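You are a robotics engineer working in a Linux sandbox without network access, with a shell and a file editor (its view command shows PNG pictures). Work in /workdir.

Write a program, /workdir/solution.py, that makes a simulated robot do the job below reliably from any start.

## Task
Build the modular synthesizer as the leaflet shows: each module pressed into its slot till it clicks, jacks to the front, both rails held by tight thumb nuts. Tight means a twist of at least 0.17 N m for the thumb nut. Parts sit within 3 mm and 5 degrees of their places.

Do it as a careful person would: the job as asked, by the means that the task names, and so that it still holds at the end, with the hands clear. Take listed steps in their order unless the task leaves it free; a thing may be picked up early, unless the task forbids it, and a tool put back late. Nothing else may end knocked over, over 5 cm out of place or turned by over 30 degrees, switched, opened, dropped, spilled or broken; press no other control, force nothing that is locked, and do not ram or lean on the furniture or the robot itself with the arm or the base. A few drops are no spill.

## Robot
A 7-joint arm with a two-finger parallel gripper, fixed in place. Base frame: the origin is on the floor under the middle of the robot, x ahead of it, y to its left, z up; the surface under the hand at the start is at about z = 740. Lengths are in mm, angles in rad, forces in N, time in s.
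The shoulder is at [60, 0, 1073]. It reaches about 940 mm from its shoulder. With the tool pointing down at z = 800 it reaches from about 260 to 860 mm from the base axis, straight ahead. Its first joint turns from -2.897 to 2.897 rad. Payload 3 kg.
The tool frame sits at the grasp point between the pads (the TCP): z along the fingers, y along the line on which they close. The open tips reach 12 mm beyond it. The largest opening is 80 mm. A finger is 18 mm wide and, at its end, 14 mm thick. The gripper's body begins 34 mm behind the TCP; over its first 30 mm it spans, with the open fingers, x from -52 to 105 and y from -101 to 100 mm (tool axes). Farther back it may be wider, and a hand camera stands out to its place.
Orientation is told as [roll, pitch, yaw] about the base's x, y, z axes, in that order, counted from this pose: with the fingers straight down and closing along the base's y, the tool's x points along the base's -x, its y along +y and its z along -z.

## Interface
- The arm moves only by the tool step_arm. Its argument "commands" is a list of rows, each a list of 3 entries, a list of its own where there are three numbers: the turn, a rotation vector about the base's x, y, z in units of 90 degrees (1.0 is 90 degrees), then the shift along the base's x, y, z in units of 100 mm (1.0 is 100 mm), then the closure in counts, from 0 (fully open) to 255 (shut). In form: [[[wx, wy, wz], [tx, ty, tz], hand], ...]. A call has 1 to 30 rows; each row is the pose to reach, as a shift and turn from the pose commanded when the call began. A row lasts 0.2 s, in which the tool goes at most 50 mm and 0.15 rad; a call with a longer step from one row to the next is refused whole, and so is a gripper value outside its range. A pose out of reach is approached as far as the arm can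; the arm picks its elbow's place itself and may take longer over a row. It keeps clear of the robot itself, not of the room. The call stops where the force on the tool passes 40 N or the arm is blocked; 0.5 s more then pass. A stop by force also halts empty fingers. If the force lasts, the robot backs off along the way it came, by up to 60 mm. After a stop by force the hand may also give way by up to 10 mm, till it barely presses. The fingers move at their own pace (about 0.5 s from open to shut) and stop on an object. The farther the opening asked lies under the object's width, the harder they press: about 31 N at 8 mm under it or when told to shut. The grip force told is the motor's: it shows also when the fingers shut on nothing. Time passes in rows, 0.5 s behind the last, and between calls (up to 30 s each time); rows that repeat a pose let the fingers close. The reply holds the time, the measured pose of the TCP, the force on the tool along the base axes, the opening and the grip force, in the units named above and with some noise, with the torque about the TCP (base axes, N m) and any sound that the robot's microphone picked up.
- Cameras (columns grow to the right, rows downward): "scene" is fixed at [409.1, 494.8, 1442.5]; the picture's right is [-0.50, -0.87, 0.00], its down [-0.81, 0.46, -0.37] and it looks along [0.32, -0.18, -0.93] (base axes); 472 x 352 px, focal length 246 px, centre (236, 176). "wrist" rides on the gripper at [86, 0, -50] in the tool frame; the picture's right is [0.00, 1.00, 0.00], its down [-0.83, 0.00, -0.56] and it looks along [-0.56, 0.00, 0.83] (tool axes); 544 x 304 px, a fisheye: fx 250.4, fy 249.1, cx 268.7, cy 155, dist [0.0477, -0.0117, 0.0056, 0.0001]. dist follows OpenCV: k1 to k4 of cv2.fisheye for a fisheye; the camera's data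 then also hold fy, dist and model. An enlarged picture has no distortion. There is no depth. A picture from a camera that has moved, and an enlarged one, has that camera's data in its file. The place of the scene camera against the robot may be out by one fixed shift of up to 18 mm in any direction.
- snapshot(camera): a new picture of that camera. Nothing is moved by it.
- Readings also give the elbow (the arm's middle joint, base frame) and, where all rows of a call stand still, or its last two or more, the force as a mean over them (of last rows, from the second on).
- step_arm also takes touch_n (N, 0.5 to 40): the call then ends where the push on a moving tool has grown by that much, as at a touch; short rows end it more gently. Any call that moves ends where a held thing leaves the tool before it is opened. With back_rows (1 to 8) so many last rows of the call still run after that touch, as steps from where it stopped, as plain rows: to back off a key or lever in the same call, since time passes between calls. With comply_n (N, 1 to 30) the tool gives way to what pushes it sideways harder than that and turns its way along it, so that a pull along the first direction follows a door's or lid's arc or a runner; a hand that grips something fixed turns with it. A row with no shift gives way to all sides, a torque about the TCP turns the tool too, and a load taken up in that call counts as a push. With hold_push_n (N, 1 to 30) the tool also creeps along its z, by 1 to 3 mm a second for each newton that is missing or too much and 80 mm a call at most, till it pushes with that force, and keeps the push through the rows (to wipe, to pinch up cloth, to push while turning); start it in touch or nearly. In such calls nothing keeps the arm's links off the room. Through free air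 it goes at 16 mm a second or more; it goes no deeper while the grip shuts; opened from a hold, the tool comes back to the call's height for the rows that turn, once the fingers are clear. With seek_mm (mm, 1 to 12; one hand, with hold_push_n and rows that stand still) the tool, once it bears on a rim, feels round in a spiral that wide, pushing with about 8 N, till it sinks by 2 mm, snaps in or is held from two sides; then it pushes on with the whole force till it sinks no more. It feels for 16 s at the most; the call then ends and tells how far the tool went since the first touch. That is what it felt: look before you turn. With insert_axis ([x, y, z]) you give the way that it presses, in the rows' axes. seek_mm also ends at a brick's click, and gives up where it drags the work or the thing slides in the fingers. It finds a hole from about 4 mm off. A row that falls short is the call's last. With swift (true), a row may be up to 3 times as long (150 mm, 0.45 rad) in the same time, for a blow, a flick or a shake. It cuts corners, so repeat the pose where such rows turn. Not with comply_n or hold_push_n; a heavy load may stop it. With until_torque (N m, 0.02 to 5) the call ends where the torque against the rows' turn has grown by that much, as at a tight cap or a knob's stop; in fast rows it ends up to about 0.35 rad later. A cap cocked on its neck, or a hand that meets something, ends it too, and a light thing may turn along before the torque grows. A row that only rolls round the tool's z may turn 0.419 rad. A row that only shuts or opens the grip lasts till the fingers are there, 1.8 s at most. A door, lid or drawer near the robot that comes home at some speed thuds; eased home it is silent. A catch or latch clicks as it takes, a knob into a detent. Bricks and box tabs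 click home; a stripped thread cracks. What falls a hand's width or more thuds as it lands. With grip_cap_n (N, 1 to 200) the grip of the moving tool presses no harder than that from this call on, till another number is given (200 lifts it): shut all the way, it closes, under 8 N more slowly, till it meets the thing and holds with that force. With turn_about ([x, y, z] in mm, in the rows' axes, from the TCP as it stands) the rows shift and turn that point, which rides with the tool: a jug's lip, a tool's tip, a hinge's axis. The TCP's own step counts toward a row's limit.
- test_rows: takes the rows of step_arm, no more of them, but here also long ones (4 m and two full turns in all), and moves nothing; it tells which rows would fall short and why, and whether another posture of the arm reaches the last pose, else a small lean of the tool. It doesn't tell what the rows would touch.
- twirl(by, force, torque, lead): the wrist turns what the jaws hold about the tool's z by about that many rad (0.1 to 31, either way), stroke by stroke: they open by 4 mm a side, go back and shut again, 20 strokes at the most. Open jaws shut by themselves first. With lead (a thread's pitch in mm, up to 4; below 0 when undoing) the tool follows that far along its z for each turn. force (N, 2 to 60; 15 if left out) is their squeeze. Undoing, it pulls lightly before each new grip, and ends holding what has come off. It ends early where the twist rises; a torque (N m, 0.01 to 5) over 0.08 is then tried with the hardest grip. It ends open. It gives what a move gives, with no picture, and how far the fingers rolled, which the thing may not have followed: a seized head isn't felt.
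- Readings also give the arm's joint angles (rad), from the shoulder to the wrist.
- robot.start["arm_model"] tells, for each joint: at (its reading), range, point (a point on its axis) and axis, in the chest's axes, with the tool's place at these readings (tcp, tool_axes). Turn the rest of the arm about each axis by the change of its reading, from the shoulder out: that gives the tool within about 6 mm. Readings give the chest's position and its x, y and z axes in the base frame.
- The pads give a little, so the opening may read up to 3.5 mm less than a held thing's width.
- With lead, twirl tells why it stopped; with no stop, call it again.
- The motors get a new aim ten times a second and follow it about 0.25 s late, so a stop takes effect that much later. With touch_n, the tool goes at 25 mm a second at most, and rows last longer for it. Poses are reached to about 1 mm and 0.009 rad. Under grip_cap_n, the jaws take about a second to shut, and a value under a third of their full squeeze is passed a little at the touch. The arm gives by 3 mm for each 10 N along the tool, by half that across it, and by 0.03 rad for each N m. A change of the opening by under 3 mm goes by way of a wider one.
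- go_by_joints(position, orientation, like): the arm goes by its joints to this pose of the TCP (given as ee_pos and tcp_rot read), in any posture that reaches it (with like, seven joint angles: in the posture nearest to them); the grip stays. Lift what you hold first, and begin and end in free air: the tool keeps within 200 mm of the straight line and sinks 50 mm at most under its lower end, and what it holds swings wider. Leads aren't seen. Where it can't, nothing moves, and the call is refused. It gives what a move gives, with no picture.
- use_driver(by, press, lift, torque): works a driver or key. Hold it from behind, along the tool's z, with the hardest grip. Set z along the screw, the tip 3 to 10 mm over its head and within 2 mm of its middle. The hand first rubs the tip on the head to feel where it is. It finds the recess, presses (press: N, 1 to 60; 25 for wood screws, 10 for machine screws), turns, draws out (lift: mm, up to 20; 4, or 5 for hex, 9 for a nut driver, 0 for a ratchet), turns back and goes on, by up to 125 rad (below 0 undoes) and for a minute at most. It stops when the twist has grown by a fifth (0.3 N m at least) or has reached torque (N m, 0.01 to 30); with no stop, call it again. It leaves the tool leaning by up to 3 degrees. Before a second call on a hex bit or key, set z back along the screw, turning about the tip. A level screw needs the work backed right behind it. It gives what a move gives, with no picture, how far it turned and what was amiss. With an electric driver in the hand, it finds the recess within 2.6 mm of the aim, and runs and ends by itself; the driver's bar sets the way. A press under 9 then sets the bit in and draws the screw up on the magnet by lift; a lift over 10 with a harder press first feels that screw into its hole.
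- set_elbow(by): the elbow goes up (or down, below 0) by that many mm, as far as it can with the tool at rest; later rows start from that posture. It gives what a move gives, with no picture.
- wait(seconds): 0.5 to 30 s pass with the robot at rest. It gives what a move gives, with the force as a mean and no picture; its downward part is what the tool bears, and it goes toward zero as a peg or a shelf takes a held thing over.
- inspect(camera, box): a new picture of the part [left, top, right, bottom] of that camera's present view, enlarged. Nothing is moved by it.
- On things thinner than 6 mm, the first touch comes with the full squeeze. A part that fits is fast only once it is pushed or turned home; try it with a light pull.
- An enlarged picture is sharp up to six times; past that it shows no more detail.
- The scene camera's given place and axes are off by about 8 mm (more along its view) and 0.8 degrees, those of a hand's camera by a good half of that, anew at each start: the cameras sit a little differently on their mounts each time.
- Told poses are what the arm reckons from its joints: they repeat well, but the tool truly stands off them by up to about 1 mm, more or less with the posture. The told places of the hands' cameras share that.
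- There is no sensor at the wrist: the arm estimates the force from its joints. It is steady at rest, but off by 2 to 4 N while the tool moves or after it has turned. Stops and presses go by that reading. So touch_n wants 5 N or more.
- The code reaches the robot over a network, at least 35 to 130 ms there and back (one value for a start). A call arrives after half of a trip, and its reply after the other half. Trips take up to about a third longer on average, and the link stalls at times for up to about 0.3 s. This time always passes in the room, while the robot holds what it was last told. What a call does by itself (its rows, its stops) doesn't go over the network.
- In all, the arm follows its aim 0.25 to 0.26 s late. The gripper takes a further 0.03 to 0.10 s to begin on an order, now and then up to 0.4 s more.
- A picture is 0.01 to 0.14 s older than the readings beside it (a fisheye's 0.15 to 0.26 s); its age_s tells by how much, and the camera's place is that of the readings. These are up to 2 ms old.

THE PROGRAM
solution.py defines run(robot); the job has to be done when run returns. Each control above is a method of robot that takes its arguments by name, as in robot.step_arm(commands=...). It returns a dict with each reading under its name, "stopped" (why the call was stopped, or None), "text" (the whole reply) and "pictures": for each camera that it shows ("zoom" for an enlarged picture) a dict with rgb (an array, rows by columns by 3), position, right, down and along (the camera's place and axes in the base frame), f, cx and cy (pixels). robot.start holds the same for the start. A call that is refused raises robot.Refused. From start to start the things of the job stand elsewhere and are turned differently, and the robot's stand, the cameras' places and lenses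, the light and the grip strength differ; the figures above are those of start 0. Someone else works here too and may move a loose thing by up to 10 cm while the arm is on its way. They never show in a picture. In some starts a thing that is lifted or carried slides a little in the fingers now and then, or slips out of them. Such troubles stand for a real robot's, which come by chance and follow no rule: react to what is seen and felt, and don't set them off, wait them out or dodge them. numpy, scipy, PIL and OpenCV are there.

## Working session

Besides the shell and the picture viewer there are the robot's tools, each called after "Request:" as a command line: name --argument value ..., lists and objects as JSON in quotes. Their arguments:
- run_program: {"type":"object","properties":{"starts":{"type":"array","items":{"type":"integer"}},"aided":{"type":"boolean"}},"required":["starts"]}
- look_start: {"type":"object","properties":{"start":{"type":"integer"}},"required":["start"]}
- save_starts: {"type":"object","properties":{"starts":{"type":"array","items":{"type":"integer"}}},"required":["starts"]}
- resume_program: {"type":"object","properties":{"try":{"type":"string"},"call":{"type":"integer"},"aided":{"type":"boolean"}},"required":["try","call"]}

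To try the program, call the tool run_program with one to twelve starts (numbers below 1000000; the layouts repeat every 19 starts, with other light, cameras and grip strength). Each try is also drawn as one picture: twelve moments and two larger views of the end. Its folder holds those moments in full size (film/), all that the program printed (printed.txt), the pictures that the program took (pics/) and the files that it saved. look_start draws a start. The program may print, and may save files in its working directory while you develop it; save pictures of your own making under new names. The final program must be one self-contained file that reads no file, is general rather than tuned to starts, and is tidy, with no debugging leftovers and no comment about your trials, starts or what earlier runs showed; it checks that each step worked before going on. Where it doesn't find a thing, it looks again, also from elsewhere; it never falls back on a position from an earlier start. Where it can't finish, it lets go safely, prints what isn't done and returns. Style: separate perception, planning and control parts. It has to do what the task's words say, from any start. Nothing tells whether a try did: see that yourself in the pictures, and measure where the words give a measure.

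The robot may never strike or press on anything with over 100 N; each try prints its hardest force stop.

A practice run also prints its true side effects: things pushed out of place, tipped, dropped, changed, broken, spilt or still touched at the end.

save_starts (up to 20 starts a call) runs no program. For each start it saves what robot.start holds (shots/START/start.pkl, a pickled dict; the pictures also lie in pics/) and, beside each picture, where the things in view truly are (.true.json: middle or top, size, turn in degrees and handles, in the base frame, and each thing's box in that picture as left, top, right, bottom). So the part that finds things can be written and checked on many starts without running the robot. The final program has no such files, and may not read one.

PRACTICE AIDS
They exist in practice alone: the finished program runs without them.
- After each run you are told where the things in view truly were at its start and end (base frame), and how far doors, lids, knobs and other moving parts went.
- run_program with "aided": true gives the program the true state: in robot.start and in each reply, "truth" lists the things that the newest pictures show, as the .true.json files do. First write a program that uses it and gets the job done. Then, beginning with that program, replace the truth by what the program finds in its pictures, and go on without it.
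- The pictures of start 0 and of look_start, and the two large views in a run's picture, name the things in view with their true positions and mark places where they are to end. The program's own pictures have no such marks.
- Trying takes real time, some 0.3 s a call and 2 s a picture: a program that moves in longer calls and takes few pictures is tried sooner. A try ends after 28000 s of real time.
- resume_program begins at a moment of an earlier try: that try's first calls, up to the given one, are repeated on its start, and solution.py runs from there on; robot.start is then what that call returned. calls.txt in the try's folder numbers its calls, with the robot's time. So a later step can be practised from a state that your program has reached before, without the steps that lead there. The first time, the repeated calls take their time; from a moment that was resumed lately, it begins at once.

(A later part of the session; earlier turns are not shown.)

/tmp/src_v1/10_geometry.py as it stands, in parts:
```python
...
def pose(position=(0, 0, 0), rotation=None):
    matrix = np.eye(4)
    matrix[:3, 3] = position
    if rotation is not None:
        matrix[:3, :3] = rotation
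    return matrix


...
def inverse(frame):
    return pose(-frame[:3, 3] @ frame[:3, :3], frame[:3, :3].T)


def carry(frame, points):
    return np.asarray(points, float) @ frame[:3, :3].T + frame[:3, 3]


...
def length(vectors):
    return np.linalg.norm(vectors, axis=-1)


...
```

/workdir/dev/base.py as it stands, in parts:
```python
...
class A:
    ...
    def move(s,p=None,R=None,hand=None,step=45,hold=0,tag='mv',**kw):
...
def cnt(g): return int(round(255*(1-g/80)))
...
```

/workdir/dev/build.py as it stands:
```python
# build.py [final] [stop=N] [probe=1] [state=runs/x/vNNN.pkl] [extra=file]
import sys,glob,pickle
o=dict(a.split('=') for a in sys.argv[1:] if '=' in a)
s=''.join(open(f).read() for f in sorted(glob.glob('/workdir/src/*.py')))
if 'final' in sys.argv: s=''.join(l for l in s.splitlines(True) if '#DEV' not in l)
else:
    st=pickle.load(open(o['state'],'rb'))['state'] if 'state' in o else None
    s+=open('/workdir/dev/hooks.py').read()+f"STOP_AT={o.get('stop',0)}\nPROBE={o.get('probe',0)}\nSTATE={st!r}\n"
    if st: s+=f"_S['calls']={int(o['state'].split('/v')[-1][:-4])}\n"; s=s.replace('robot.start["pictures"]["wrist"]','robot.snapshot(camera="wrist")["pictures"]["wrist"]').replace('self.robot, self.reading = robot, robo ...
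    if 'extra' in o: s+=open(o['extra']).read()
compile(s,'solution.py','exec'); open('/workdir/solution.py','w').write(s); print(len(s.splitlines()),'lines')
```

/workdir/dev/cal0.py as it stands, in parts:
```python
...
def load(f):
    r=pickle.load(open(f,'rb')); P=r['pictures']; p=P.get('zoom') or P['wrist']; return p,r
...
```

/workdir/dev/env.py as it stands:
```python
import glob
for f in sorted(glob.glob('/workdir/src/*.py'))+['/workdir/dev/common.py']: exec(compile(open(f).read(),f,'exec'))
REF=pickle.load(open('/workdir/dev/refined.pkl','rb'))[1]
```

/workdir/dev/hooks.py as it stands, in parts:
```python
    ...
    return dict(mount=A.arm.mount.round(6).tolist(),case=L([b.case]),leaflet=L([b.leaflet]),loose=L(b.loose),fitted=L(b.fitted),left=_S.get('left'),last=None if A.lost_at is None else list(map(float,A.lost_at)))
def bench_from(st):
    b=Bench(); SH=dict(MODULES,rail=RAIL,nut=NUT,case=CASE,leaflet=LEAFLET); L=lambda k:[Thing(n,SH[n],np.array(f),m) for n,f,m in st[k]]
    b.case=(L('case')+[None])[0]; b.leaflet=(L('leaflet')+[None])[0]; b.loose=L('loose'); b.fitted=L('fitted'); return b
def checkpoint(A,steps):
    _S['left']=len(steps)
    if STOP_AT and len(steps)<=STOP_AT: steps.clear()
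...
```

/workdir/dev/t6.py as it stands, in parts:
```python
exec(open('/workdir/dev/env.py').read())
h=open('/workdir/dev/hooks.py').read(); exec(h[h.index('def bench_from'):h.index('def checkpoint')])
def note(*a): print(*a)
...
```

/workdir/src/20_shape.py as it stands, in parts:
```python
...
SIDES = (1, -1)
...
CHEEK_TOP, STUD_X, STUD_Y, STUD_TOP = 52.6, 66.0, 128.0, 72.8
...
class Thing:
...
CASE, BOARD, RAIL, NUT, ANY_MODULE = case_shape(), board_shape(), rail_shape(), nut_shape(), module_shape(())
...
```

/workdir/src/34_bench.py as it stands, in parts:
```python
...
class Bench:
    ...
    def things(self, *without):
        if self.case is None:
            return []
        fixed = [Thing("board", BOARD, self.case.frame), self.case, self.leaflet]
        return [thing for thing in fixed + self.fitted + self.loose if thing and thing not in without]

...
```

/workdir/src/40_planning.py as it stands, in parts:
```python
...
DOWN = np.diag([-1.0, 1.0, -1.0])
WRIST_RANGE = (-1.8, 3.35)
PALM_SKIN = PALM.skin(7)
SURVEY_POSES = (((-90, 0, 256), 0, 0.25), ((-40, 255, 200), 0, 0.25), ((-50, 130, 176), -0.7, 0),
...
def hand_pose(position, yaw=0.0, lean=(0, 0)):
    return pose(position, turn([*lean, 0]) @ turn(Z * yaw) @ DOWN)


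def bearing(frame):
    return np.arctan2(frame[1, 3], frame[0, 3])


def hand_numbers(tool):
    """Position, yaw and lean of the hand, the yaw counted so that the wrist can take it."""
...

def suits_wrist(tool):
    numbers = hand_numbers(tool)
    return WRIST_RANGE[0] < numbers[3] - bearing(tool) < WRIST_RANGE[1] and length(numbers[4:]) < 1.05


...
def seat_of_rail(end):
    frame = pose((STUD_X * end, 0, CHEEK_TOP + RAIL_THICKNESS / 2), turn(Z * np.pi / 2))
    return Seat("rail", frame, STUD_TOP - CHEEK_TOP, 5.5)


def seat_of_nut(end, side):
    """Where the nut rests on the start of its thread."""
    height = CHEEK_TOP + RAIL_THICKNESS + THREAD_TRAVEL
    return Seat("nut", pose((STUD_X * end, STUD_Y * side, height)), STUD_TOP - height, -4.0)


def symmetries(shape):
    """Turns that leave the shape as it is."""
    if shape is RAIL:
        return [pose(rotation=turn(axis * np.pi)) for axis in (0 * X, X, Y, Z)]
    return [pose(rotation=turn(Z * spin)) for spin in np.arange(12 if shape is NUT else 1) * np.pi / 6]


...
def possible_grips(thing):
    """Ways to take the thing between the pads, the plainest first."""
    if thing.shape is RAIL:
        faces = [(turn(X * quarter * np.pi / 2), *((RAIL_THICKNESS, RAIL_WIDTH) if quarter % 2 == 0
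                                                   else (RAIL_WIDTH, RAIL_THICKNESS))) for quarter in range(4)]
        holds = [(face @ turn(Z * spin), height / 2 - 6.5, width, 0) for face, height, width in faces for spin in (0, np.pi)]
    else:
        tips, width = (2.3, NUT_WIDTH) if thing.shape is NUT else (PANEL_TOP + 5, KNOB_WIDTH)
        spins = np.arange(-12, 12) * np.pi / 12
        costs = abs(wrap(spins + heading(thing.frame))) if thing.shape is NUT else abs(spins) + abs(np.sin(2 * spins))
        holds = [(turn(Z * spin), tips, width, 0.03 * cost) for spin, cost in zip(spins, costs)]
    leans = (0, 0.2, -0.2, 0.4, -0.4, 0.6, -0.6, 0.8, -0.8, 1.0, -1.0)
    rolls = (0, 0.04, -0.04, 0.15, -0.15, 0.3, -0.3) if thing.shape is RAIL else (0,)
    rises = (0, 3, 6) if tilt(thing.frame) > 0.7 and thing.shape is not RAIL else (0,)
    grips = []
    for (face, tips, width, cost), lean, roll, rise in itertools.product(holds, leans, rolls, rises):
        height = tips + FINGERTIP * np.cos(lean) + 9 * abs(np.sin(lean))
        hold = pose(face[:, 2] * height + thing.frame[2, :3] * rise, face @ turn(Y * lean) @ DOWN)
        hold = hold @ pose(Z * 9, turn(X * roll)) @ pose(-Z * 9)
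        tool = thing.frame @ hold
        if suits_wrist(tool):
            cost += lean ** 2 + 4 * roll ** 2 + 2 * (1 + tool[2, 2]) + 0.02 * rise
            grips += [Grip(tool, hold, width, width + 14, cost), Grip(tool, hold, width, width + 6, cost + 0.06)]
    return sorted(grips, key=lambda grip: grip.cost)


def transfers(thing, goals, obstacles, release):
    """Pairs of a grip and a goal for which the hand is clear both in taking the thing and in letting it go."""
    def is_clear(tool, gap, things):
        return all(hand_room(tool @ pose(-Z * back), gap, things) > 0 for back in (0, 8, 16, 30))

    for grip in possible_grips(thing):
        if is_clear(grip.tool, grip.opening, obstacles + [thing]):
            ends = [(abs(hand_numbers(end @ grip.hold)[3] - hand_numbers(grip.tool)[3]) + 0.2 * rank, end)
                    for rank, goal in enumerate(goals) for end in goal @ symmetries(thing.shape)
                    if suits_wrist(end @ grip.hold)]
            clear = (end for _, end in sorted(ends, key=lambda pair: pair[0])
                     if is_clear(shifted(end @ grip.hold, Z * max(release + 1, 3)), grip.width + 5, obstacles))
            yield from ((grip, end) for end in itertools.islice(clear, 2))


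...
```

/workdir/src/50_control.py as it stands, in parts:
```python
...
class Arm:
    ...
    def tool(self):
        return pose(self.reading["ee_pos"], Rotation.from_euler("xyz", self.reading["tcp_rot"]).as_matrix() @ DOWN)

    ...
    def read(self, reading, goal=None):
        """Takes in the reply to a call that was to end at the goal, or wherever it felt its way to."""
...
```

```bash
cd /workdir && cat dev/base.py; sed -n 176,181p runs/022_start60/calls.txt | cut -c1-150; sed -n 204,209p runs/022_start60/calls.txt | cut -c1-150
```

```text
import numpy as np, cv2, pickle
from scipy.spatial.transform import Rotation as Rot
R0=np.diag([-1.,1.,-1.])
def Rm(roll=0,pitch=0,yaw=0): return Rot.from_euler('xyz',[roll,pitch,yaw]).as_matrix()
class A:
    def __init__(s,robot):
        s.r=robot; s.last=robot.start; s.hand=0; s.sync(); s.n=0
    def sync(s):
        s.p=np.array(s.last['ee_pos'],float); s.R=Rm(*s.last['tcp_rot'])
    def log(s,tag,r=None):
        r=r or s.last
        extra=[l for l in r['text'].split('\n') if l.split(':')[0] not in('time_s','ee_pos','tcp_rot','contact_force','ft_torque','finger_gap','grasp_force','joint angles','elbow','chest position','chest axes','pictures','mean force',"joints allow a turn about the tool's z of")]
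        print(tag,r.get('time_s'),r.get('ee_pos'),r.get('tcp_rot'),'F',r.get('mean force',r.get('contact_force')),'T',r.get('ft_torque'),'gap',r.get('finger_gap'),r.get('grasp_force'),[e[:110] for e in extra if not e.startswith('stops so')])
    def move(s,p=None,R=None,hand=None,step=45,hold=0,tag='mv',**kw):
        p=s.p if p is None else np.array(p,float); R=s.R if R is None else R
        if hand is not None: s.hand=hand
        d=p-s.p; w=Rot.from_matrix(R@s.R.T).as_rotvec()
        n=max(1,int(np.ceil(np.linalg.norm(d)/step)),int(np.ceil(np.linalg.norm(w)/0.14)))
        if n+hold>30:
            s.move(s.p+d/2,Rot.from_rotvec(w/2).as_matrix()@s.R,step=step,**kw)
            if s.last['stopped']: return s.last
            return s.move(p,R,step=step,hold=hold,tag=tag,**kw)
        rows=[[(w*min(i,n)/n/(np.pi/2)).tolist(),(d*min(i,n)/n/100).tolist(),s.hand] for i in range(1,n+1+hold)]
        s.last=s.r.step_arm(commands=rows,**kw)
        s.p,s.R=p,R
        if s.last['stopped'] or 'hold_push_n' in kw or 'comply_n' in kw: s.sync()
        s.log(tag)
        return s.last
    def save(s,name,r):
        pickle.dump(r,open(name+'.pkl','wb'))
    def snap(s,name,cam='wrist'):
        r=s.r.snapshot(camera=cam); s.save(name,r); return r
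    def zoom(s,name,box,cam='wrist'):
        r=s.r.inspect(camera=cam,box=box); s.save(name,r); return r
def cnt(g): return int(round(255*(1-g/80)))
def tr(a,name,snap=False):
    r=a.snap('t%d'%a.n) if snap else a.last
    a.n+=1
    for t in r['truth']:
        if name in t['name']: print('   TRUTH',[v for k,v in t.items() if k not in('box','size')])
176 236.9 s step_arm
177 238.0 s step_arm
178 241.5 s step_arm
179 241.6 s inspect
180 242.9 s step_arm
181 245.9 s step_arm
204 274.6 s step_arm
205 278.3 s step_arm
206 279.2 s step_arm
207 280.2 s step_arm
208 281.5 s step_arm
209 282.5 s step_arm
```

```bash
cd /workdir && cat dev/base.py > solution.py && cat >> solution.py <<'E'
def run(robot):
    a=A(robot); a.hand=255; p=a.p.copy()
    a.move(p+[0,0,4],tag='up'); a.move(hand=cnt(20.7),hold=1,tag='open high')
    a.move(p,tag='down')
    a.move(hand=cnt(15.7),hold=1,tag='close 15.7'); a.move(hand=cnt(20.7),hold=1,tag='open 20.7')
    a.move(p-[0,0,5],tag='down seat'); a.move(hand=255,hold=1,tag='grip'); a.move(hand=cnt(19),hold=1,tag='open 19 at seat')
    a.move(hand=255,hold=1,tag='grip'); a.move(hand=cnt(20.7),hold=1,tag='open 20.7 at seat')
    a.move(hand=255,hold=1,tag='grip'); a.move(p,tag='up'); a.move(hand=cnt(19),hold=1,tag='open 19 at 5.5')
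    a.move(p-[0,0,5],tag='down seat'); a.move(hand=255,hold=1,tag='grip'); a.move(p,tag='up'); a.move(hand=cnt(20.7),hold=1,tag='open 20.7 at 5.5')
    for g in (24,27.2,30.5): a.move(hand=cnt(g),hold=1,tag='open %s'%g)
E
```

```text
(no output)
```

Request:
resume_program --try "022_start60" --call 206

```text
start 60: the program ran to its end; ended at 299 s after 20 calls; force stops 0; side effects: mc envelope is still touched; picture: runs/023_start60/film.png
truly, at the start (base frame, mm): clamp rail middle [506.0, 260.0, 766.0], turned -90.0 degrees; clamp rail middle [458.0, 260.0, 766.0], turned -90.0 degrees; oscillator module middle [580.0, -5.0, 786.0], turned -90.0 degrees; noise module middle [580.0, 590.0, 786.0], turned -90.0 degrees; filter module middle [580.0, 525.0, 786.0], turned -90.0 degrees; envelope module middle [580.0, 460.0, 786.0], turned -90.0 degrees; delay module middle [580.0, -70.0, 786.0], turned -90.0 degrees; output module middle [580.0, 60.0, 786.0], turned -90.0 degrees; thumb nut middle [690.0, 538.0, 760.0], turned 158.0 degrees; thumb nut middle [695.0, 460.0, 760.0], turned -90.0 degrees; thumb nut middle [695.0, 60.0, 760.0], turned -90.0 degrees; thumb nut middle [685.0, 7.0, 760.0], turned 126.0 degrees
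truly, at the end (base frame, mm): clamp rail middle [698.0, 260.0, 811.0], turned -90.0 degrees; clamp rail middle [458.0, 260.0, 766.0], turned -90.0 degrees; oscillator module middle [631.0, 357.0, 794.0], turned -90.0 degrees; noise module middle [631.0, 318.0, 794.0], turned -90.0 degrees; filter module middle [631.0, 280.0, 794.0], turned -90.0 degrees; envelope module middle [631.0, 240.0, 794.0], turned -90.0 degrees; delay module middle [631.0, 201.0, 794.0], turned -90.0 degrees; output module middle [631.0, 162.0, 794.0], turned -90.0 degrees; thumb nut middle [690.0, 538.0, 760.0], turned 158.0 degrees; thumb nut middle [695.0, 460.0, 760.0], turned -90.0 degrees; module case middle [631.0, 260.0, 790.0], turned -90.0 degrees; grey kit board middle [580.0, 260.0, 753.0], turned -90.0 degrees; synthesizer leaflet middle [857.0, 357.0, 873.0], turned -91.0 degrees
up 280.0 [698.3, 260.3, 828.2] [0.0, -0.016, 1.569] F [-1.5, 0.4, -1.5] T [-0.1, -0.19, -0.06] gap 15.7 25.3 []
open high 281.1 [698.4, 260.3, 828.4] [0.0, -0.016, 1.569] F [-1.65, -0.05, -0.52] T [-0.02, -0.21, -0.06] gap 20.5 0.1 []
down 281.9 [698.3, 260.3, 825.2] [0.0, -0.016, 1.569] F [-0.7, 0.5, -0.3] T [-0.18, -0.11, 0.1] gap 20.5 0.0 []
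close 15.7 282.8 [698.4, 260.3, 824.4] [0.0, -0.016, 1.569] F [-0.48, 0.11, 0.54] T [-0.14, -0.09, 0.16] gap 15.9 1.0 []
open 20.7 283.9 [698.4, 260.3, 824.4] [0.0, -0.016, 1.569] F [-0.61, -0.09, 0.24] T [-0.14, -0.1, 0.16] gap 21.1 0.0 []
down seat 284.7 [698.5, 260.4, 819.6] [0.0, -0.014, 1.569] F [0.1, -0.3, 0.5] T [-0.11, 0.03, 0.22] gap 21.1 0.0 []
grip 285.8 [698.5, 260.4, 819.4] [0.0, -0.014, 1.569] F [0.05, -0.35, 0.42] T [-0.09, 0.0, 0.22] gap 15.7 24.6 []
open 19 at seat 287.0 [698.5, 260.6, 819.7] [0.0, -0.014, 1.569] F [0.33, -0.6, -0.21] T [-0.09, -0.05, 0.03] gap 19.7 0.0 ['heard: pop']
grip 288.1 [698.4, 260.6, 819.5] [0.0, -0.014, 1.569] F [-0.71, -0.93, 0.31] T [-0.1, -0.01, 0.11] gap 15.7 25.0 []
open 20.7 at seat 289.3 [698.4, 260.6, 819.6] [0.0, -0.014, 1.569] F [0.49, -0.73, 0.13] T [-0.04, -0.03, 0.09] gap 20.5 0.0 []
grip 290.4 [698.2, 260.7, 819.4] [0.0, -0.014, 1.569] F [-0.41, -0.86, 0.16] T [0.03, -0.06, 0.13] gap 15.7 24.8 []
up 291.1 [698.2, 260.4, 824.3] [0.0, -0.016, 1.569] F [0.2, 0.1, -2.3] T [-0.05, 0.05, 0.0] gap 15.7 24.7 []
open 19 at 5.5 292.3 [698.2, 260.6, 824.7] [0.0, -0.016, 1.569] F [0.74, -0.59, -1.2] T [0.12, 0.05, 0.13] gap 19.7 0.1 ['heard: snap, pop']
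down seat 293.1 [698.3, 260.9, 819.9] [0.0, -0.014, 1.569] F [-1.1, -1.0, -0.3] T [0.09, -0.18, 0.09] gap 19.7 0.1 []
grip 294.2 [698.2, 260.9, 819.7] [0.0, -0.016, 1.569] F [-1.14, -0.27, -0.33] T [-0.01, -0.14, 0.07] gap 15.7 24.8 []
up 294.9 [698.3, 260.8, 824.1] [0.0, -0.014, 1.569] F [-1.1, -1.3, -1.5] T [0.05, -0.09, -0.09] gap 15.7 25.1 []
open 20.7 at 5.5 296.1 [698.3, 260.8, 824.1] [0.0, -0.016, 1.569] F [-1.13, -1.09, -0.56] T [0.03, -0.2, 0.06] gap 20.5 0.1 ['heard: pop']
open 24 297.0 [698.3, 260.8, 824.2] [0.0, -0.016, 1.569] F [-1.85, -1.09, -0.51] T [0.02, -0.18, 0.09] gap 24.6 0.2 []
open 27.2 298.0 [698.9, 260.4, 825.0] [0.0, -0.016, 1.567] F [0.82, -1.25, 0.84] T [-0.05, -0.05, 0.0] gap 27.0 0.0 []
open 30.5 298.9 [699.3, 260.6, 825.9] [0.0, -0.016, 1.567] F [1.73, -0.52, 1.4] T [-0.15, -0.06, 0.01] gap 29.7 0.0 ['heard: snap']
```

```bash
cd /workdir && python3 - <<'E'
import re,glob
p='src/40_planning.py'; s=open(p).read()
s=s.replace('''WRIST_RANGE = (-1.8, 3.35)
''','''SHOULDER, ARM_LENGTH = np.array([60.0, 0.0, 1073.0]), 719.0
WRIST_BEHIND, WRIST_ASIDE, WRIST_RANGE = 207.0, 88.0, (-1.8, 3.35)
''')
s=s.replace('''def suits_wrist(tool):
    numbers = hand_numbers(tool)
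    return WRIST_RANGE[0] < numbers[3] - bearing(tool) < WRIST_RANGE[1] and length(numbers[4:]) < 1.05
''','''def spare_reach(tool):
    """How much farther the arm could stretch with the hand in that pose."""
    shoulder = carry(inverse(tool), SHOULDER)
    return ARM_LENGTH - np.hypot(length(shoulder[:2]) - WRIST_ASIDE, shoulder[2] + WRIST_BEHIND)


def strain(tool):
    return max(0.0, 20 - spare_reach(tool)) / 100


def suits_wrist(tool):
    numbers = hand_numbers(tool)
    yaw_suits = WRIST_RANGE[0] < numbers[3] - bearing(tool) < WRIST_RANGE[1]
    return yaw_suits and length(numbers[4:]) < 1.05 and spare_reach(tool) > 2
''')
s=s.replace("leans = (0, 0.2, -0.2, 0.4, -0.4, 0.6, -0.6, 0.8, -0.8, 1.0, -1.0)","leans = [0] + [lean * side for lean in (0.15, 0.3, 0.45, 0.6, 0.8, 1.0) for side in SIDES]")
s=s.replace("2 * (1 + tool[2, 2]) + 0.02 * rise","2 * (1 + tool[2, 2]) + 0.02 * rise + strain(tool)")
s=s.replace('''            ends = [(abs(hand_numbers(end @ grip.hold)[3] - hand_numbers(grip.tool)[3]) + 0.2 * rank, end)
                    for rank, goal in enumerate(goals) for end in goal @ symmetries(thing.shape)
                    if suits_wrist(end @ grip.hold)]''','''            ends = [(effort(grip.tool, end @ grip.hold) + 0.2 * rank, end) for rank, goal in enumerate(goals)
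                    for end in goal @ symmetries(thing.shape) if suits_wrist(end @ grip.hold)]''')
s=s.replace('''    for grip in possible_grips(thing):
        if is_clear''','''    def effort(start, end):
        return abs(hand_numbers(end)[3] - hand_numbers(start)[3]) + 10 * strain(end)

    for grip in possible_grips(thing):
        if is_clear''')
s=s.replace("STUD_TOP - CHEEK_TOP, 5.5)","STUD_TOP - CHEEK_TOP, 9.0)")
open(p,'w').write(s)
for p in glob.glob('src/*.py'):
    s=open(p).read().replace('suits_wrist','suits_arm'); open(p,'w').write(s)
E
cat > dev/t7.py <<'E'
exec(open('/workdir/dev/env.py').read())
h=open('/workdir/dev/hooks.py').read(); exec(h[h.index('def bench_from'):h.index('def checkpoint')])
def note(*a): print(*a)
import time
st=pickle.load(open('/workdir/runs/022_start40/v216.pkl','rb'))['state']; b=bench_from(st)
nuts=[t for t in b.loose if t.name=='nut']
extra=Thing('nut',NUT,pose((815,450,b.floor))); extra2=Thing('nut',NUT,pose((795,430,b.floor)))
for nut in nuts+[extra,extra2]:
  if nut is extra: b.loose=[]
  for end in (1,-1):
    t=time.time()
    for g,goal in itertools.islice(transfers(nut,[b.case.frame@seat_of_nut(end,1).frame],b.things(nut),-4),1):
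        print(nut.middle,end,hand_numbers(g.tool),g.opening,round(g.cost,2),hand_numbers(goal@g.hold),round(spare_reach(g.tool)),round(spare_reach(goal@g.hold)),round(time.time()-t,1))
print(spare_reach(hand_pose((798,288,830))))
E
python3 dev/t7.py
```

```text
[777.62 429.12 760.43] 1 [777.62 429.12 770.36   0.52   0.15  -0.26] 38.4 0.24 [798.14 289.75 836.78   0.53   0.15  -0.26] 16 67 0.1
[777.62 429.12 760.43] -1 [777.62 429.12 770.36   0.52   0.15  -0.26] 38.4 0.24 [666.14 289.42 836.78   0.53   0.15  -0.26] 16 188 0.1
[ 795.61 -108.96  760.4 ] 1 [ 795.61 -108.96  768.2    -0.      0.     -0.  ] 38.4 0.0 [798.14 289.75 834.66   0.     0.    -0.  ] 56 13 0.1
[ 795.61 -108.96  760.4 ] -1 [ 795.61 -108.96  768.2    -0.      0.     -0.  ] 38.4 0.0 [666.14 289.42 834.66   0.     0.    -0.  ] 56 134 0.1
[795.47 -39.05 760.41] 1 [795.47 -39.05 769.42  -0.52   0.08   0.13] 38.4 0.06 [798.14 289.75 835.87  -1.04   0.13   0.08] 36 8 0.2
[795.47 -39.05 760.41] -1 [795.47 -39.05 769.42  -0.52   0.08   0.13] 38.4 0.06 [666.14 289.42 835.87  -0.52   0.07   0.13] 36 116 0.2
[815.   450.   760.06] 1 [815.   450.   770.84   3.67   0.3   -0.52] 38.4 0.93 [798.14 289.75 837.64   3.67   0.3   -0.52] 6 104 0.1
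[815.   450.   760.06] -1 [815.   450.   770.84   3.67   0.3   -0.52] 38.4 0.93 [666.14 289.42 837.64   3.67   0.3   -0.52] 6 223 0.1
[795.   430.   760.06] 1 [795.   430.   770.58   0.52   0.22  -0.39] 38.4 0.42 [798.14 289.75 837.38   0.53   0.23  -0.39] 20 88 0.1
[795.   430.   760.06] -1 [795.   430.   770.58   0.52   0.22  -0.39] 38.4 0.42 [666.14 289.42 837.38   0.53   0.23  -0.39] 20 209 0.1
13.875894152270462
```

```bash
cd /workdir && python3 dev/build.py
```

```text
1640 lines
```

Request:
run_program --starts '[97,98,99,100,101,102,103,104]' --aided true

```text
start 97: the program ran to its end; ended at 327 s after 265 calls; force stops 0; side effects: none; picture: runs/024_start97/film.png
truly, at the start (base frame, mm): clamp rail middle [606.0, 160.0, 766.0], turned -90.0 degrees; clamp rail middle [558.0, 160.0, 766.0], turned -90.0 degrees; oscillator module middle [680.0, -105.0, 786.0], turned -90.0 degrees; noise module middle [680.0, 490.0, 786.0], turned -90.0 degrees; filter module middle [680.0, 425.0, 786.0], turned -90.0 degrees; envelope module middle [686.0, 342.0, 786.0], turned -98.0 degrees; delay module middle [680.0, -170.0, 786.0], turned -90.0 degrees; output module middle [680.0, -40.0, 786.0], turned -90.0 degrees; thumb nut middle [795.0, 360.0, 760.0], turned -90.0 degrees; thumb nut middle [795.0, -40.0, 760.0], turned -90.0 degrees; thumb nut middle [795.0, -110.0, 760.0], turned -90.0 degrees
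truly, at the end (base frame, mm): clamp rail middle [799.0, 160.0, 811.0], turned -90.0 degrees; clamp rail middle [667.0, 160.0, 811.0], turned -90.0 degrees; oscillator module middle [732.0, 258.0, 794.0], turned -90.0 degrees; noise module middle [732.0, 219.0, 794.0], turned -90.0 degrees; filter module middle [732.0, 180.0, 794.0], turned -90.0 degrees; envelope module middle [732.0, 141.0, 794.0], turned -90.0 degrees; delay module middle [732.0, 102.0, 794.0], turned -90.0 degrees; output module middle [732.0, 63.0, 794.0], turned -90.0 degrees; thumb nut middle [778.0, 428.0, 760.0], turned 71.0 degrees; thumb nut middle [795.0, 360.0, 760.0], turned -90.0 degrees; thumb nut middle [795.0, -40.0, 760.0], turned -90.0 degrees; thumb nut middle [795.0, -110.0, 760.0], turned -90.0 degrees; module case middle [732.0, 160.0, 790.0], turned -90.0 degrees; synthesizer leaflet middle [958.0, 170.0, 873.0], turned -93.0 degrees; grey kit board middle [680.0, 160.0, 753.0], turned -90.0 degrees; yellow t-shirt middle [650.0, 694.0, 775.0], its own corners (two of the hem, then the upper outer ends) [[645.0, 613.0, 742.0], [627.0, 689.0, 741.0], [748.0, 710.0, 741.0], [577.0, 633.0, 743.0]], the middle of its top edge [702.0, 786.0, 742.0], 17% lying open
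back left nut: the hand cannot get at the nut
back left nut: the hand cannot get at the nut
back left nut: the hand cannot get at the nut
back left nut: the hand cannot get at the nut
back left nut: the hand cannot get at the nut
back left nut: the hand cannot get at the nut
back left nut: the hand cannot get at the nut
back left nut: the hand cannot get at the nut
back left nut: the hand cannot get at the nut
Not done: back left nut, tightening the back left nut, front left nut, tightening the front left nut, back right nut, tightening the back right nut, front right nut, tightening the front right nut

start 98: the program ran to its end; ended at 376 s after 279 calls; force stops 0; side effects: none; picture: runs/024_start98/film.png
truly, at the start (base frame, mm): clamp rail middle [506.0, 260.0, 766.0], turned -90.0 degrees; clamp rail middle [458.0, 260.0, 766.0], turned -90.0 degrees; oscillator module middle [580.0, -5.0, 786.0], turned -90.0 degrees; noise module middle [580.0, 590.0, 786.0], turned -90.0 degrees; filter module middle [580.0, 525.0, 786.0], turned -90.0 degrees; envelope module middle [580.0, 460.0, 786.0], turned -90.0 degrees; delay module middle [580.0, -70.0, 786.0], turned -90.0 degrees; output module middle [580.0, 60.0, 786.0], turned -90.0 degrees; thumb nut middle [690.0, 538.0, 760.0], turned 158.0 degrees; thumb nut middle [695.0, 460.0, 760.0], turned -90.0 degrees; thumb nut middle [695.0, 60.0, 760.0], turned -90.0 degrees; thumb nut middle [685.0, 7.0, 760.0], turned 126.0 degrees; folded yellow t-shirt middle [763.0, -260.0, 777.0], turned -89.0 degrees; folded yellow t-shirt middle [772.0, -267.0, 756.0], turned -91.0 degrees; pile board middle [770.0, -265.0, 743.0], turned -90.0 degrees
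truly, at the end (base frame, mm): clamp rail middle [698.0, 260.0, 811.0], turned -90.0 degrees; clamp rail middle [457.0, 260.0, 766.0], turned -90.0 degrees; oscillator module middle [632.0, 357.0, 794.0], turned -90.0 degrees; noise module middle [632.0, 318.0, 794.0], turned -90.0 degrees; filter module middle [632.0, 279.0, 794.0], turned -90.0 degrees; envelope module middle [632.0, 240.0, 794.0], turned -90.0 degrees; delay module middle [632.0, 201.0, 794.0], turned -90.0 degrees; output module middle [632.0, 162.0, 794.0], turned -90.0 degrees; thumb nut middle [690.0, 538.0, 760.0], turned 158.0 degrees; thumb nut middle [695.0, 460.0, 760.0], turned -90.0 degrees; thumb nut middle [685.0, 7.0, 760.0], turned 126.0 degrees; module case middle [632.0, 260.0, 790.0], turned -90.0 degrees; grey kit board middle [580.0, 260.0, 753.0], turned -90.0 degrees; synthesizer leaflet middle [857.0, 357.0, 873.0], turned -91.0 degrees
front rail: the part has slipped out of the fingers
front rail: the hand cannot get at the rail
front rail: the fingers met something beside the rail
front rail: the hand cannot get at the rail
front rail: the fingers met something beside the rail
front rail: the hand cannot get at the rail
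front rail: the hand cannot get at the rail
front rail: the fingers met something beside the rail
front rail: the hand cannot get at the rail
Not done: front rail, back left nut, tightening the back left nut, front left nut, tightening the front left nut, back right nut, tightening the back right nut, front right nut, tightening the front right nut

start 99: the program ran to its end; ended at 744 s after 374 calls; force stops 0; side effects: none; picture: runs/024_start99/film.png
truly, at the start (base frame, mm): clamp rail middle [556.0, 160.0, 766.0], turned -90.0 degrees; clamp rail middle [508.0, 160.0, 766.0], turned -90.0 degrees; oscillator module middle [630.0, -105.0, 786.0], turned -90.0 degrees; noise module middle [630.0, 490.0, 786.0], turned -90.0 degrees; filter module middle [612.0, 436.0, 786.0], turned -87.0 degrees; envelope module middle [630.0, 360.0, 786.0], turned -90.0 degrees; delay module middle [630.0, -170.0, 786.0], turned -90.0 degrees; output module middle [630.0, -40.0, 786.0], turned -90.0 degrees; thumb nut middle [745.0, 430.0, 760.0], turned -90.0 degrees; thumb nut middle [745.0, 360.0, 760.0], turned -90.0 degrees; thumb nut middle [745.0, -40.0, 760.0], turned -90.0 degrees; thumb nut middle [745.0, -110.0, 760.0], turned -90.0 degrees; grey kit board middle [630.0, 160.0, 753.0], turned -90.0 degrees; module case middle [682.0, 160.0, 790.0], turned -90.0 degrees
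truly, at the end (base frame, mm): clamp rail middle [747.0, 158.0, 811.0], turned -90.0 degrees; clamp rail middle [615.0, 159.0, 811.0], turned -90.0 degrees; oscillator module middle [681.0, 256.0, 794.0], turned -90.0 degrees; noise module middle [681.0, 217.0, 794.0], turned -90.0 degrees; filter module middle [681.0, 178.0, 794.0], turned -90.0 degrees; envelope module middle [681.0, 139.0, 794.0], turned -90.0 degrees; delay module middle [681.0, 100.0, 794.0], turned -90.0 degrees; output module middle [681.0, 61.0, 794.0], turned -90.0 degrees; thumb nut middle [615.0, 287.0, 821.0], turned -118.0 degrees; thumb nut middle [747.0, 287.0, 821.0], turned -116.0 degrees; thumb nut middle [747.0, 31.0, 821.0], turned -119.0 degrees; thumb nut middle [615.0, 31.0, 821.0], turned -118.0 degrees; module case middle [681.0, 159.0, 790.0], turned -90.0 degrees; grey kit board middle [630.0, 160.0, 753.0], turned -90.0 degrees; synthesizer leaflet middle [912.0, 172.0, 873.0], turned -92.0 degrees
noise module: the noise has been moved
The synthesizer is built.

start 100: the program ran to its end; ended at 770 s after 380 calls; force stops 0; side effects: none; picture: runs/024_start100/film.png
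truly, at the start (base frame, mm): clamp rail middle [556.0, -90.0, 766.0], turned -90.0 degrees; clamp rail middle [508.0, -90.0, 766.0], turned -90.0 degrees; oscillator module middle [630.0, -355.0, 786.0], turned -90.0 degrees; noise module middle [630.0, 240.0, 786.0], turned -90.0 degrees; filter module middle [630.0, 175.0, 786.0], turned -90.0 degrees; envelope module middle [630.0, 110.0, 786.0], turned -90.0 degrees; delay module middle [630.0, -420.0, 786.0], turned -90.0 degrees; output module middle [630.0, -290.0, 786.0], turned -90.0 degrees; thumb nut middle [745.0, 180.0, 760.0], turned -90.0 degrees; thumb nut middle [745.0, 110.0, 760.0], turned -90.0 degrees; thumb nut middle [748.0, -300.0, 760.0], turned -90.0 degrees; thumb nut middle [745.0, -360.0, 760.0], turned -90.0 degrees; yellow t-shirt middle [600.0, 444.0, 775.0], its own corners (two of the hem, then the upper outer ends) [[595.0, 363.0, 742.0], [577.0, 439.0, 741.0], [698.0, 460.0, 741.0], [527.0, 383.0, 743.0]], the middle of its top edge [652.0, 536.0, 742.0], 17% lying open
truly, at the end (base frame, mm): clamp rail middle [748.0, -89.0, 811.0], turned -90.0 degrees; clamp rail middle [616.0, -89.0, 811.0], turned -90.0 degrees; oscillator module middle [682.0, 8.0, 794.0], turned -90.0 degrees; noise module middle [682.0, -31.0, 794.0], turned -90.0 degrees; filter module middle [682.0, -70.0, 794.0], turned -90.0 degrees; envelope module middle [682.0, -109.0, 794.0], turned -90.0 degrees; delay module middle [682.0, -148.0, 794.0], turned -90.0 degrees; output module middle [682.0, -187.0, 794.0], turned -90.0 degrees; thumb nut middle [616.0, 38.0, 821.0], turned -120.0 degrees; thumb nut middle [748.0, 38.0, 821.0], turned -121.0 degrees; thumb nut middle [747.0, -218.0,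 821.0], turned -120.0 degrees; thumb nut middle [615.0, -218.0, 821.0], turned -120.0 degrees; module case middle [682.0, -90.0, 790.0], turned -90.0 degrees; grey kit board middle [630.0, -90.0, 753.0], turned -90.0 degrees; synthesizer leaflet middle [913.0, -31.0, 873.0], turned -94.0 degrees
front rail: the hand cannot get at the rail
front rail: the hand cannot get at the rail
The synthesizer is built.

start 101: the program ran to its end; ended at 1543 s after 813 calls; force stops 6, the hardest at 43 N; side effects: none; picture: runs/024_start101/film.png
truly, at the start (base frame, mm): clamp rail middle [506.0, 210.0, 766.0], turned -90.0 degrees; clamp rail middle [458.0, 210.0, 766.0], turned -90.0 degrees; oscillator module middle [580.0, -55.0, 786.0], turned -90.0 degrees; noise module middle [580.0, 540.0, 786.0], turned -90.0 degrees; filter module middle [580.0, 475.0, 786.0], turned -90.0 degrees; envelope module middle [580.0, 410.0, 786.0], turned -90.0 degrees; delay module middle [580.0, -120.0, 786.0], turned -90.0 degrees; output module middle [580.0, 10.0, 786.0], turned -90.0 degrees; thumb nut middle [695.0, 480.0, 760.0], turned -90.0 degrees; thumb nut middle [695.0, 410.0, 760.0], turned -90.0 degrees; thumb nut middle [695.0, 10.0, 760.0], turned -90.0 degrees; thumb nut middle [688.0, -79.0, 760.0], turned 138.0 degrees; module case middle [632.0, 210.0, 790.0], turned -90.0 degrees; grey kit board middle [580.0, 210.0, 753.0], turned -90.0 degrees
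truly, at the end (base frame, mm): clamp rail middle [673.0, 131.0, 817.0], turned -96.0 degrees; clamp rail middle [543.0, 147.0, 821.0], turned -96.0 degrees; oscillator module middle [618.0, 235.0, 799.0], turned -96.0 degrees; noise module middle [614.0, 196.0, 800.0], turned -97.0 degrees; filter module middle [610.0, 157.0, 802.0], turned -96.0 degrees; envelope module middle [605.0, 118.0, 804.0], turned -96.0 degrees; delay module middle [601.0, 80.0, 805.0], turned -96.0 degrees; output module middle [596.0, 41.0, 807.0], turned -96.0 degrees; thumb nut middle [557.0, 273.0, 826.0], turned -143.0 degrees; thumb nut middle [688.0, 258.0, 822.0], turned -126.0 degrees; thumb nut middle [660.0, 4.0, 833.0], turned -126.0 degrees; thumb nut middle [586.0, -48.0, 767.0], turned -92.0 degrees; module case middle [607.0, 138.0, 799.0], turned -96.0 degrees; grey kit board middle [580.0, 205.0, 753.0], turned -90.0 degrees; folded yellow t-shirt middle [763.0, -310.0, 777.0], turned -89.0 degrees; synthesizer leaflet middle [862.0, 198.0, 873.0], turned -95.0 degrees
front left nut: the nut has been moved
front right nut: the nut does not lie in its place
front right nut: the nut does not lie in its place
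front right nut: the nut does not lie in its place
front right nut: the arm was stopped in row 6: the force on the tool passed its limit at 42 N (the readings are from after the stop); the commanded pose is now the measured one
front right nut: the arm was stopped in row 6: the force on the tool passed its limit at 43 N (the readings are from after the stop); the commanded pose is now the measured one
front right nut: the hand met something on its way
front right nut: the arm was stopped in row 4: the force on the tool passed its limit at 40 N (the readings are from after the stop); the commanded pose is now the measured one
front right nut: the arm was stopped in row 4: the force on the tool passed its limit at 40 N (the readings are from after the stop); the commanded pose is now the measured one
front right nut: the arm was stopped in row 7: the force on the tool passed its limit at 40 N (the readings are from after the stop); the commanded pose is now the measured one
Not done: front right nut, tightening the front right nut

start 102: the program ran to its end; ended at 777 s after 377 calls; force stops 0; side effects: none; picture: runs/024_start102/film.png
truly, at the start (base frame, mm): clamp rail middle [556.0, 160.0, 766.0], turned -90.0 degrees; clamp rail middle [508.0, 160.0, 766.0], turned -90.0 degrees; oscillator module middle [630.0, -105.0, 786.0], turned -90.0 degrees; noise module middle [630.0, 490.0, 786.0], turned -90.0 degrees; filter module middle [630.0, 425.0, 786.0], turned -90.0 degrees; envelope module middle [630.0, 360.0, 786.0], turned -90.0 degrees; delay module middle [630.0, -170.0, 786.0], turned -90.0 degrees; output module middle [630.0, -40.0, 786.0], turned -90.0 degrees; thumb nut middle [729.0, 437.0, 760.0], turned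 144.0 degrees; thumb nut middle [745.0, 360.0, 760.0], turned -90.0 degrees; thumb nut middle [749.0, -60.0, 760.0], turned -9.0 degrees; thumb nut middle [745.0, -110.0, 760.0], turned -90.0 degrees
truly, at the end (base frame, mm): clamp rail middle [747.0, 159.0, 811.0], turned -90.0 degrees; clamp rail middle [616.0, 159.0, 811.0], turned -90.0 degrees; oscillator module middle [682.0, 257.0, 794.0], turned -90.0 degrees; noise module middle [682.0, 218.0, 794.0], turned -90.0 degrees; filter module middle [682.0, 179.0, 794.0], turned -90.0 degrees; envelope module middle [682.0, 140.0, 794.0], turned -90.0 degrees; delay module middle [681.0, 101.0, 794.0], turned -90.0 degrees; output module middle [681.0, 62.0, 794.0], turned -90.0 degrees; thumb nut middle [616.0, 287.0, 821.0], turned 91.0 degrees; thumb nut middle [748.0, 287.0, 821.0], turned -152.0 degrees; thumb nut middle [747.0, 31.0, 821.0], turned -35.0 degrees; thumb nut middle [615.0, 31.0, 821.0], turned -119.0 degrees; module case middle [682.0, 159.0, 790.0], turned -90.0 degrees; grey kit board middle [630.0, 160.0, 753.0], turned -90.0 degrees; synthesizer leaflet middle [915.0, 143.0, 873.0], turned -93.0 degrees
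filter module: the filter has been moved
The synthesizer is built.

start 103: the program ran to its end; ended at 746 s after 361 calls; force stops 0; side effects: none; picture: runs/024_start103/film.png
truly, at the start (base frame, mm): clamp rail middle [606.0, -40.0, 766.0], turned -90.0 degrees; clamp rail middle [558.0, -40.0, 766.0], turned -90.0 degrees; oscillator module middle [700.0, -301.0, 786.0], turned -95.0 degrees; noise module middle [680.0, 290.0, 786.0], turned -90.0 degrees; filter module middle [680.0, 225.0, 786.0], turned -90.0 degrees; envelope module middle [680.0, 160.0, 786.0], turned -90.0 degrees; delay module middle [680.0, -370.0, 786.0], turned -90.0 degrees; output module middle [680.0, -240.0, 786.0], turned -90.0 degrees; thumb nut middle [811.0, 215.0, 760.0], turned 3.0 degrees; thumb nut middle [809.0, 160.0, 760.0], turned 114.0 degrees; thumb nut middle [795.0, -240.0, 760.0], turned -90.0 degrees; grey kit board middle [680.0, -40.0, 753.0], turned -90.0 degrees
truly, at the end (base frame, mm): clamp rail middle [797.0, -40.0, 811.0], turned -90.0 degrees; clamp rail middle [665.0, -39.0, 811.0], turned -90.0 degrees; oscillator module middle [732.0, 58.0, 794.0], turned -90.0 degrees; noise module middle [732.0, 19.0, 794.0], turned -90.0 degrees; filter module middle [732.0, -20.0, 794.0], turned -90.0 degrees; envelope module middle [732.0, -59.0, 794.0], turned -90.0 degrees; delay module middle [731.0, -98.0, 794.0], turned -90.0 degrees; output module middle [731.0, -137.0, 794.0], turned -90.0 degrees; thumb nut middle [666.0, 89.0, 821.0], turned -22.0 degrees; thumb nut middle [798.0, 88.0, 821.0], turned 82.0 degrees; thumb nut middle [797.0, -168.0, 821.0], turned -115.0 degrees; thumb nut middle [665.0, -167.0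, 821.0], turned -115.0 degrees; module case middle [732.0, -39.0, 790.0], turned -90.0 degrees; grey kit board middle [680.0, -40.0, 753.0], turned -90.0 degrees; synthesizer leaflet middle [963.0, -96.0, 873.0], turned -88.0 degrees
The synthesizer is built.

start 104: the program ran to its end; ended at 729 s after 361 calls; force stops 0; side effects: none; picture: runs/024_start104/film.png
truly, at the start (base frame, mm): clamp rail middle [556.0, 160.0, 766.0], turned -90.0 degrees; clamp rail middle [508.0, 160.0, 766.0], turned -90.0 degrees; oscillator module middle [630.0, -105.0, 786.0], turned -90.0 degrees; noise module middle [630.0, 490.0, 786.0], turned -90.0 degrees; filter module middle [630.0, 425.0, 786.0], turned -90.0 degrees; envelope module middle [630.0, 360.0, 786.0], turned -90.0 degrees; delay module middle [630.0, -170.0, 786.0], turned -90.0 degrees; output module middle [630.0, -40.0, 786.0], turned -90.0 degrees; thumb nut middle [745.0, 430.0, 760.0], turned -90.0 degrees; thumb nut middle [745.0, 360.0, 760.0], turned -90.0 degrees; thumb nut middle [758.0, -55.0, 760.0], turned 32.0 degrees; thumb nut middle [751.0, -123.0, 760.0], turned 53.0 degrees; module case middle [682.0, 160.0, 790.0], turned -90.0 degrees; grey kit board middle [630.0, 160.0, 753.0], turned -90.0 degrees; synthesizer leaflet middle [905.0, 110.0, 873.0], turned -94.0 degrees
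truly, at the end (base frame, mm): clamp rail middle [747.0, 159.0, 811.0], turned -90.0 degrees; clamp rail middle [615.0, 160.0, 811.0], turned -90.0 degrees; oscillator module middle [681.0, 257.0, 794.0], turned -90.0 degrees; noise module middle [681.0, 218.0, 794.0], turned -90.0 degrees; filter module middle [681.0, 179.0, 794.0], turned -90.0 degrees; envelope module middle [681.0, 140.0, 794.0], turned -90.0 degrees; delay module middle [681.0, 101.0, 794.0], turned -90.0 degrees; output module middle [681.0, 62.0, 794.0], turned -90.0 degrees; thumb nut middle [615.0, 287.0, 821.0], turned -117.0 degrees; thumb nut middle [747.0, 287.0, 821.0], turned -116.0 degrees; thumb nut middle [747.0, 31.0, 821.0], turned 4.0 degrees; thumb nut middle [615.0, 31.0, 821.0], turned 25.0 degrees; module case middle [681.0, 159.0, 790.0], turned -90.0 degrees; grey kit board middle [630.0, 160.0, 753.0], turned -90.0 degrees; synthesizer leaflet middle [905.0, 110.0, 873.0], turned -94.0 degrees
The synthesizer is built.
```

```bash
cd /workdir; cat > dev/lg.sh <<'E'
#!/bin/bash
# lg.sh run pattern nlines [all]
f=/workdir/runs/$1/log.txt
if [ -n "$4" ]; then cat $f; else grep -v '^[0-9]* t[0-9]*    \.' $f; fi | grep -v ' turned 0' | awk "/$2/{f=1} f" | sed 's/the force on the tool changed by as much as was asked.*/TOUCH/; s/  */ /g; s/the commanded pose.*//' | cut -c1-${W:-170} | head -$3
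E
chmod +x dev/lg.sh; dev/lg.sh 024_start97 'back left nut' 12; echo; dev/lg.sh 024_start98 'front rail' 40; echo;  dev/lg.sh 024_start100 'front rail' 22
```

```text
204 t265 ===== back left nut
207 t267 confirm nut [794.5 360.01 759.39] [-1.21 -0.31 0.03 -0. 0. -0. ] 0.68 | err [-0.5 0.01 -0.61] yaw -90.0 tilt 0
207 t267 SETBACK the hand cannot get at the nut
208 t271 ===== back left nut
211 t272 found nut [795.69 361.03 759.46] 0.0 0.7 True
214 t274 confirm nut [794.49 359.76 759.4 ] [-1.2 -1.26 -0.06 0. 0. -0. ] 0.67 | err [-0.51 -0.24 -0.6 ] yaw -90.0 tilt 0
214 t274 SETBACK the hand cannot get at the nut
215 t277 ===== back left nut
218 t278 found nut [794.22 360.06 759.39] 0.0 0.69 True
221 t280 confirm nut [796.32 360.67 759.87] [ 2.1 0.61 0.48 0. -0. 0.01] 0.59 | err [ 1.32 0.67 -0.13] yaw -90.0 tilt 0
221 t280 SETBACK the hand cannot get at the nut
222 t284 ===== back left nut

193 t264 ===== front rail
196 t266 confirm rail [457.59 260.31 765.47] [-0.18 0.05 0.33 -0. 0. -0. ] 0.91 | err [-0.41 0.31 -0.53] yaw -90.0 tilt 0
196 t266 case [631.71 260.65 753.45] [ 0.01 -0.16 0.03 0. 0. -0.11] 0.63
197 t266 take rail [457.59 260.31 774.97 1.57 -0. 0. ] 30.0 0.0
200 t272 still [-0.56 -0.12 0.02 -0.08 -0. -0.03] 0.77
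203 t277 SETBACK the part has slipped out of the fingers
205 t280 RESYNC [-2.14 0.94 0.65 0. 0. 0. ]
206 t281 ===== front rail
210 t287 found rail [456.73 260.52 765.02] 0.0 0.89 True
210 t287 found rail [440.54 270.85 765.51] 0.0 0.58 True
213 t289 confirm rail [456.7 260.33 765.19] [-0.04 -0.19 0.18 -0. 0. -0.07] 0.9 | err [-0.3 0.33 -0.81] yaw -90.0 tilt 0
213 t289 case [631.51 260.52 753.37] [-0.2 -0.13 -0.08 0. 0. 0.02] 0.62
213 t289 SETBACK the hand cannot get at the rail
214 t293 ===== front rail
217 t294 confirm rail [438.62 267.1 765.39] [-1.92 -3.74 -0.12 0. -0. -0.42] 0.49 | err [-18.38 7.1 -0.61] yaw -90.0 tilt 0
217 t294 case [631.8 260.79 753.36] [ 0.29 0.27 -0.01 0. 0. -0.04] 0.66
218 t294 take rail [438.62 267.1 774.89 1.57 -0. 0. ] 30.0 0.0
221 t300 still [ 0.04 0. 0.54 -0.18 -0. -0.15] 0.58
222 t302 SETBACK the fingers met something beside the rail
223 t305 ===== front rail
227 t310 found rail [457.31 260.83 765.1 ] 0.0 0.86 True
227 t310 found rail [437.76 368.71 765.38] 0.0 0.59 True
230 t312 confirm rail [456.92 260.59 765.38] [-0.38 -0.24 0.27 -0. 0. -0.03] 0.91 | err [-0.08 0.59 -0.62] yaw -90.0 tilt 0
230 t312 case [631.79 260.69 753.43] [-0.01 -0.1 0.08 -0. 0. 0.02] 0.63
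230 t312 SETBACK the hand cannot get at the rail
231 t316 ===== front rail
234 t318 confirm rail [438.23 362.83 765.4 ] [ 0.47 -5.88 0.02 0. 0. -0.19] 0.5 | err [-18.77 102.83 -0.6 ] yaw -90.0 tilt 0
234 t318 case [631.55 260.91 753.41] [-0.24 0.22 -0.02 -0. 0. 0.06] 0.69
235 t318 take rail [438.23 362.83 774.9 1.57 -0. -0. ] 30.0 0.0
238 t323 still [ 0.42 0.01 1.48 -0.76 0. 0.23] 0.46
239 t326 SETBACK the fingers met something beside the rail
240 t328 ===== front rail
244 t334 found rail [457.51 260.57 765.4 ] 0.0 0.85 True
244 t334 found rail [438.18 259.88 765.44] 0.0 0.6 True
247 t336 confirm rail [438.53 262.93 765.41] [ 0.36 3.05 -0.03 0. 0. 0.13] 0.51 | err [-18.47 2.93 -0.59] yaw -90.0 tilt 0
247 t336 gone rail [438.53 262.93 765.41] 0.41 [439.91 262.95 765.46]
247 t336 found rail [438.6 167.04 765.41] 0.0 0.56 True
247 t336 case [632.01 260.64 753.53] [ 0.46 -0.27 0.12 0. 0. -0.03] 0.65
250 t338 confirm rail [456.94 260.46 765.36] [-0.57 -0.1 -0.04 -0. 0. -0.05] 0.89 | err [-0.06 0.46 -0.64] yaw -90.0 tilt 0
250 t338 gone rail [438.6 167.04 765.41] 0.52 [441.98 167.11 765.39]

185 t246 ===== front rail
188 t248 confirm rail [507.67 -89.01 765.02] [ 0.08 0.1 -0.19 -0. 0. 0.05] 0.9 | err [-0.33 0.99 -0.98] yaw -90.0 tilt 0
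188 t248 case [682.16 -88.11 752.75] [-0.25 0.46 -0.06 -0. 0. 0.01] 0.66
188 t248 SETBACK the hand cannot get at the rail
189 t254 ===== front rail
192 t255 confirm rail [491.16 -96.35 764.86] [-0.07 -8.11 -0.15 0. -0. 0.03] 0.52 | err [-16.84 -6.35 -1.14] yaw -90.0 tilt 0
192 t255 gone rail [491.16 -96.35 764.86] 0.49 [487.75 -96.33 765. ]
192 t255 found rail [507.28 -89.41 764.64] 0.0 0.89 True
192 t255 found rail [ 487.76 -183.51 764.82] 0.0 0.54 True
192 t255 case [681.55 -88.4 752.67] [-0.61 -0.29 -0.07 0. 0. 0.02] 0.65
195 t257 confirm rail [507.68 -89.11 764.94] [0.41 0.3 0.3 0. 0. 0.01] 0.91 | err [-0.32 0.89 -1.06] yaw -90.0 tilt 0
195 t257 gone rail [ 487.76 -183.51 764.82] 0.55 [ 492.2 -183.51 764.73]
195 t257 found rail [492.03 -86.9 764.53] 0.0 0.61 True
195 t257 case [682.21 -88.27 752.71] [ 0.66 0.12 0.03 0. 0. -0.02] 0.66
195 t257 SETBACK the hand cannot get at the rail
196 t263 ===== front rail
199 t264 confirm rail [489.73 -85.19 764.77] [-2.3 1.72 0.23 0. -0. 1.01] 0.4 | err [-18.27 4.81 -1.23] yaw -90.0 tilt 0
202 t266 found rail [507.65 -89.34 764.95] 0.0 0.85 True
205 t267 confirm rail [507.69 -89.38 765.22] [ 0.04 -0.04 0.26 0. 0. 0.02] 0.91 | err [-0.31 0.62 -0.78] yaw -90.0 tilt 0
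205 t267 case [682.37 -88.81 752.77] [ 0.17 -0.54 0.06 0. 0. 0. ] 0.64
206 t267 take rail [507.69 -89.38 774.72 1.57 -0. 0. ] 30.0 0.0
209 t273 still [ 0.36 -0.11 -0.28 -0.02 0.01 -0.03] 0.72
```

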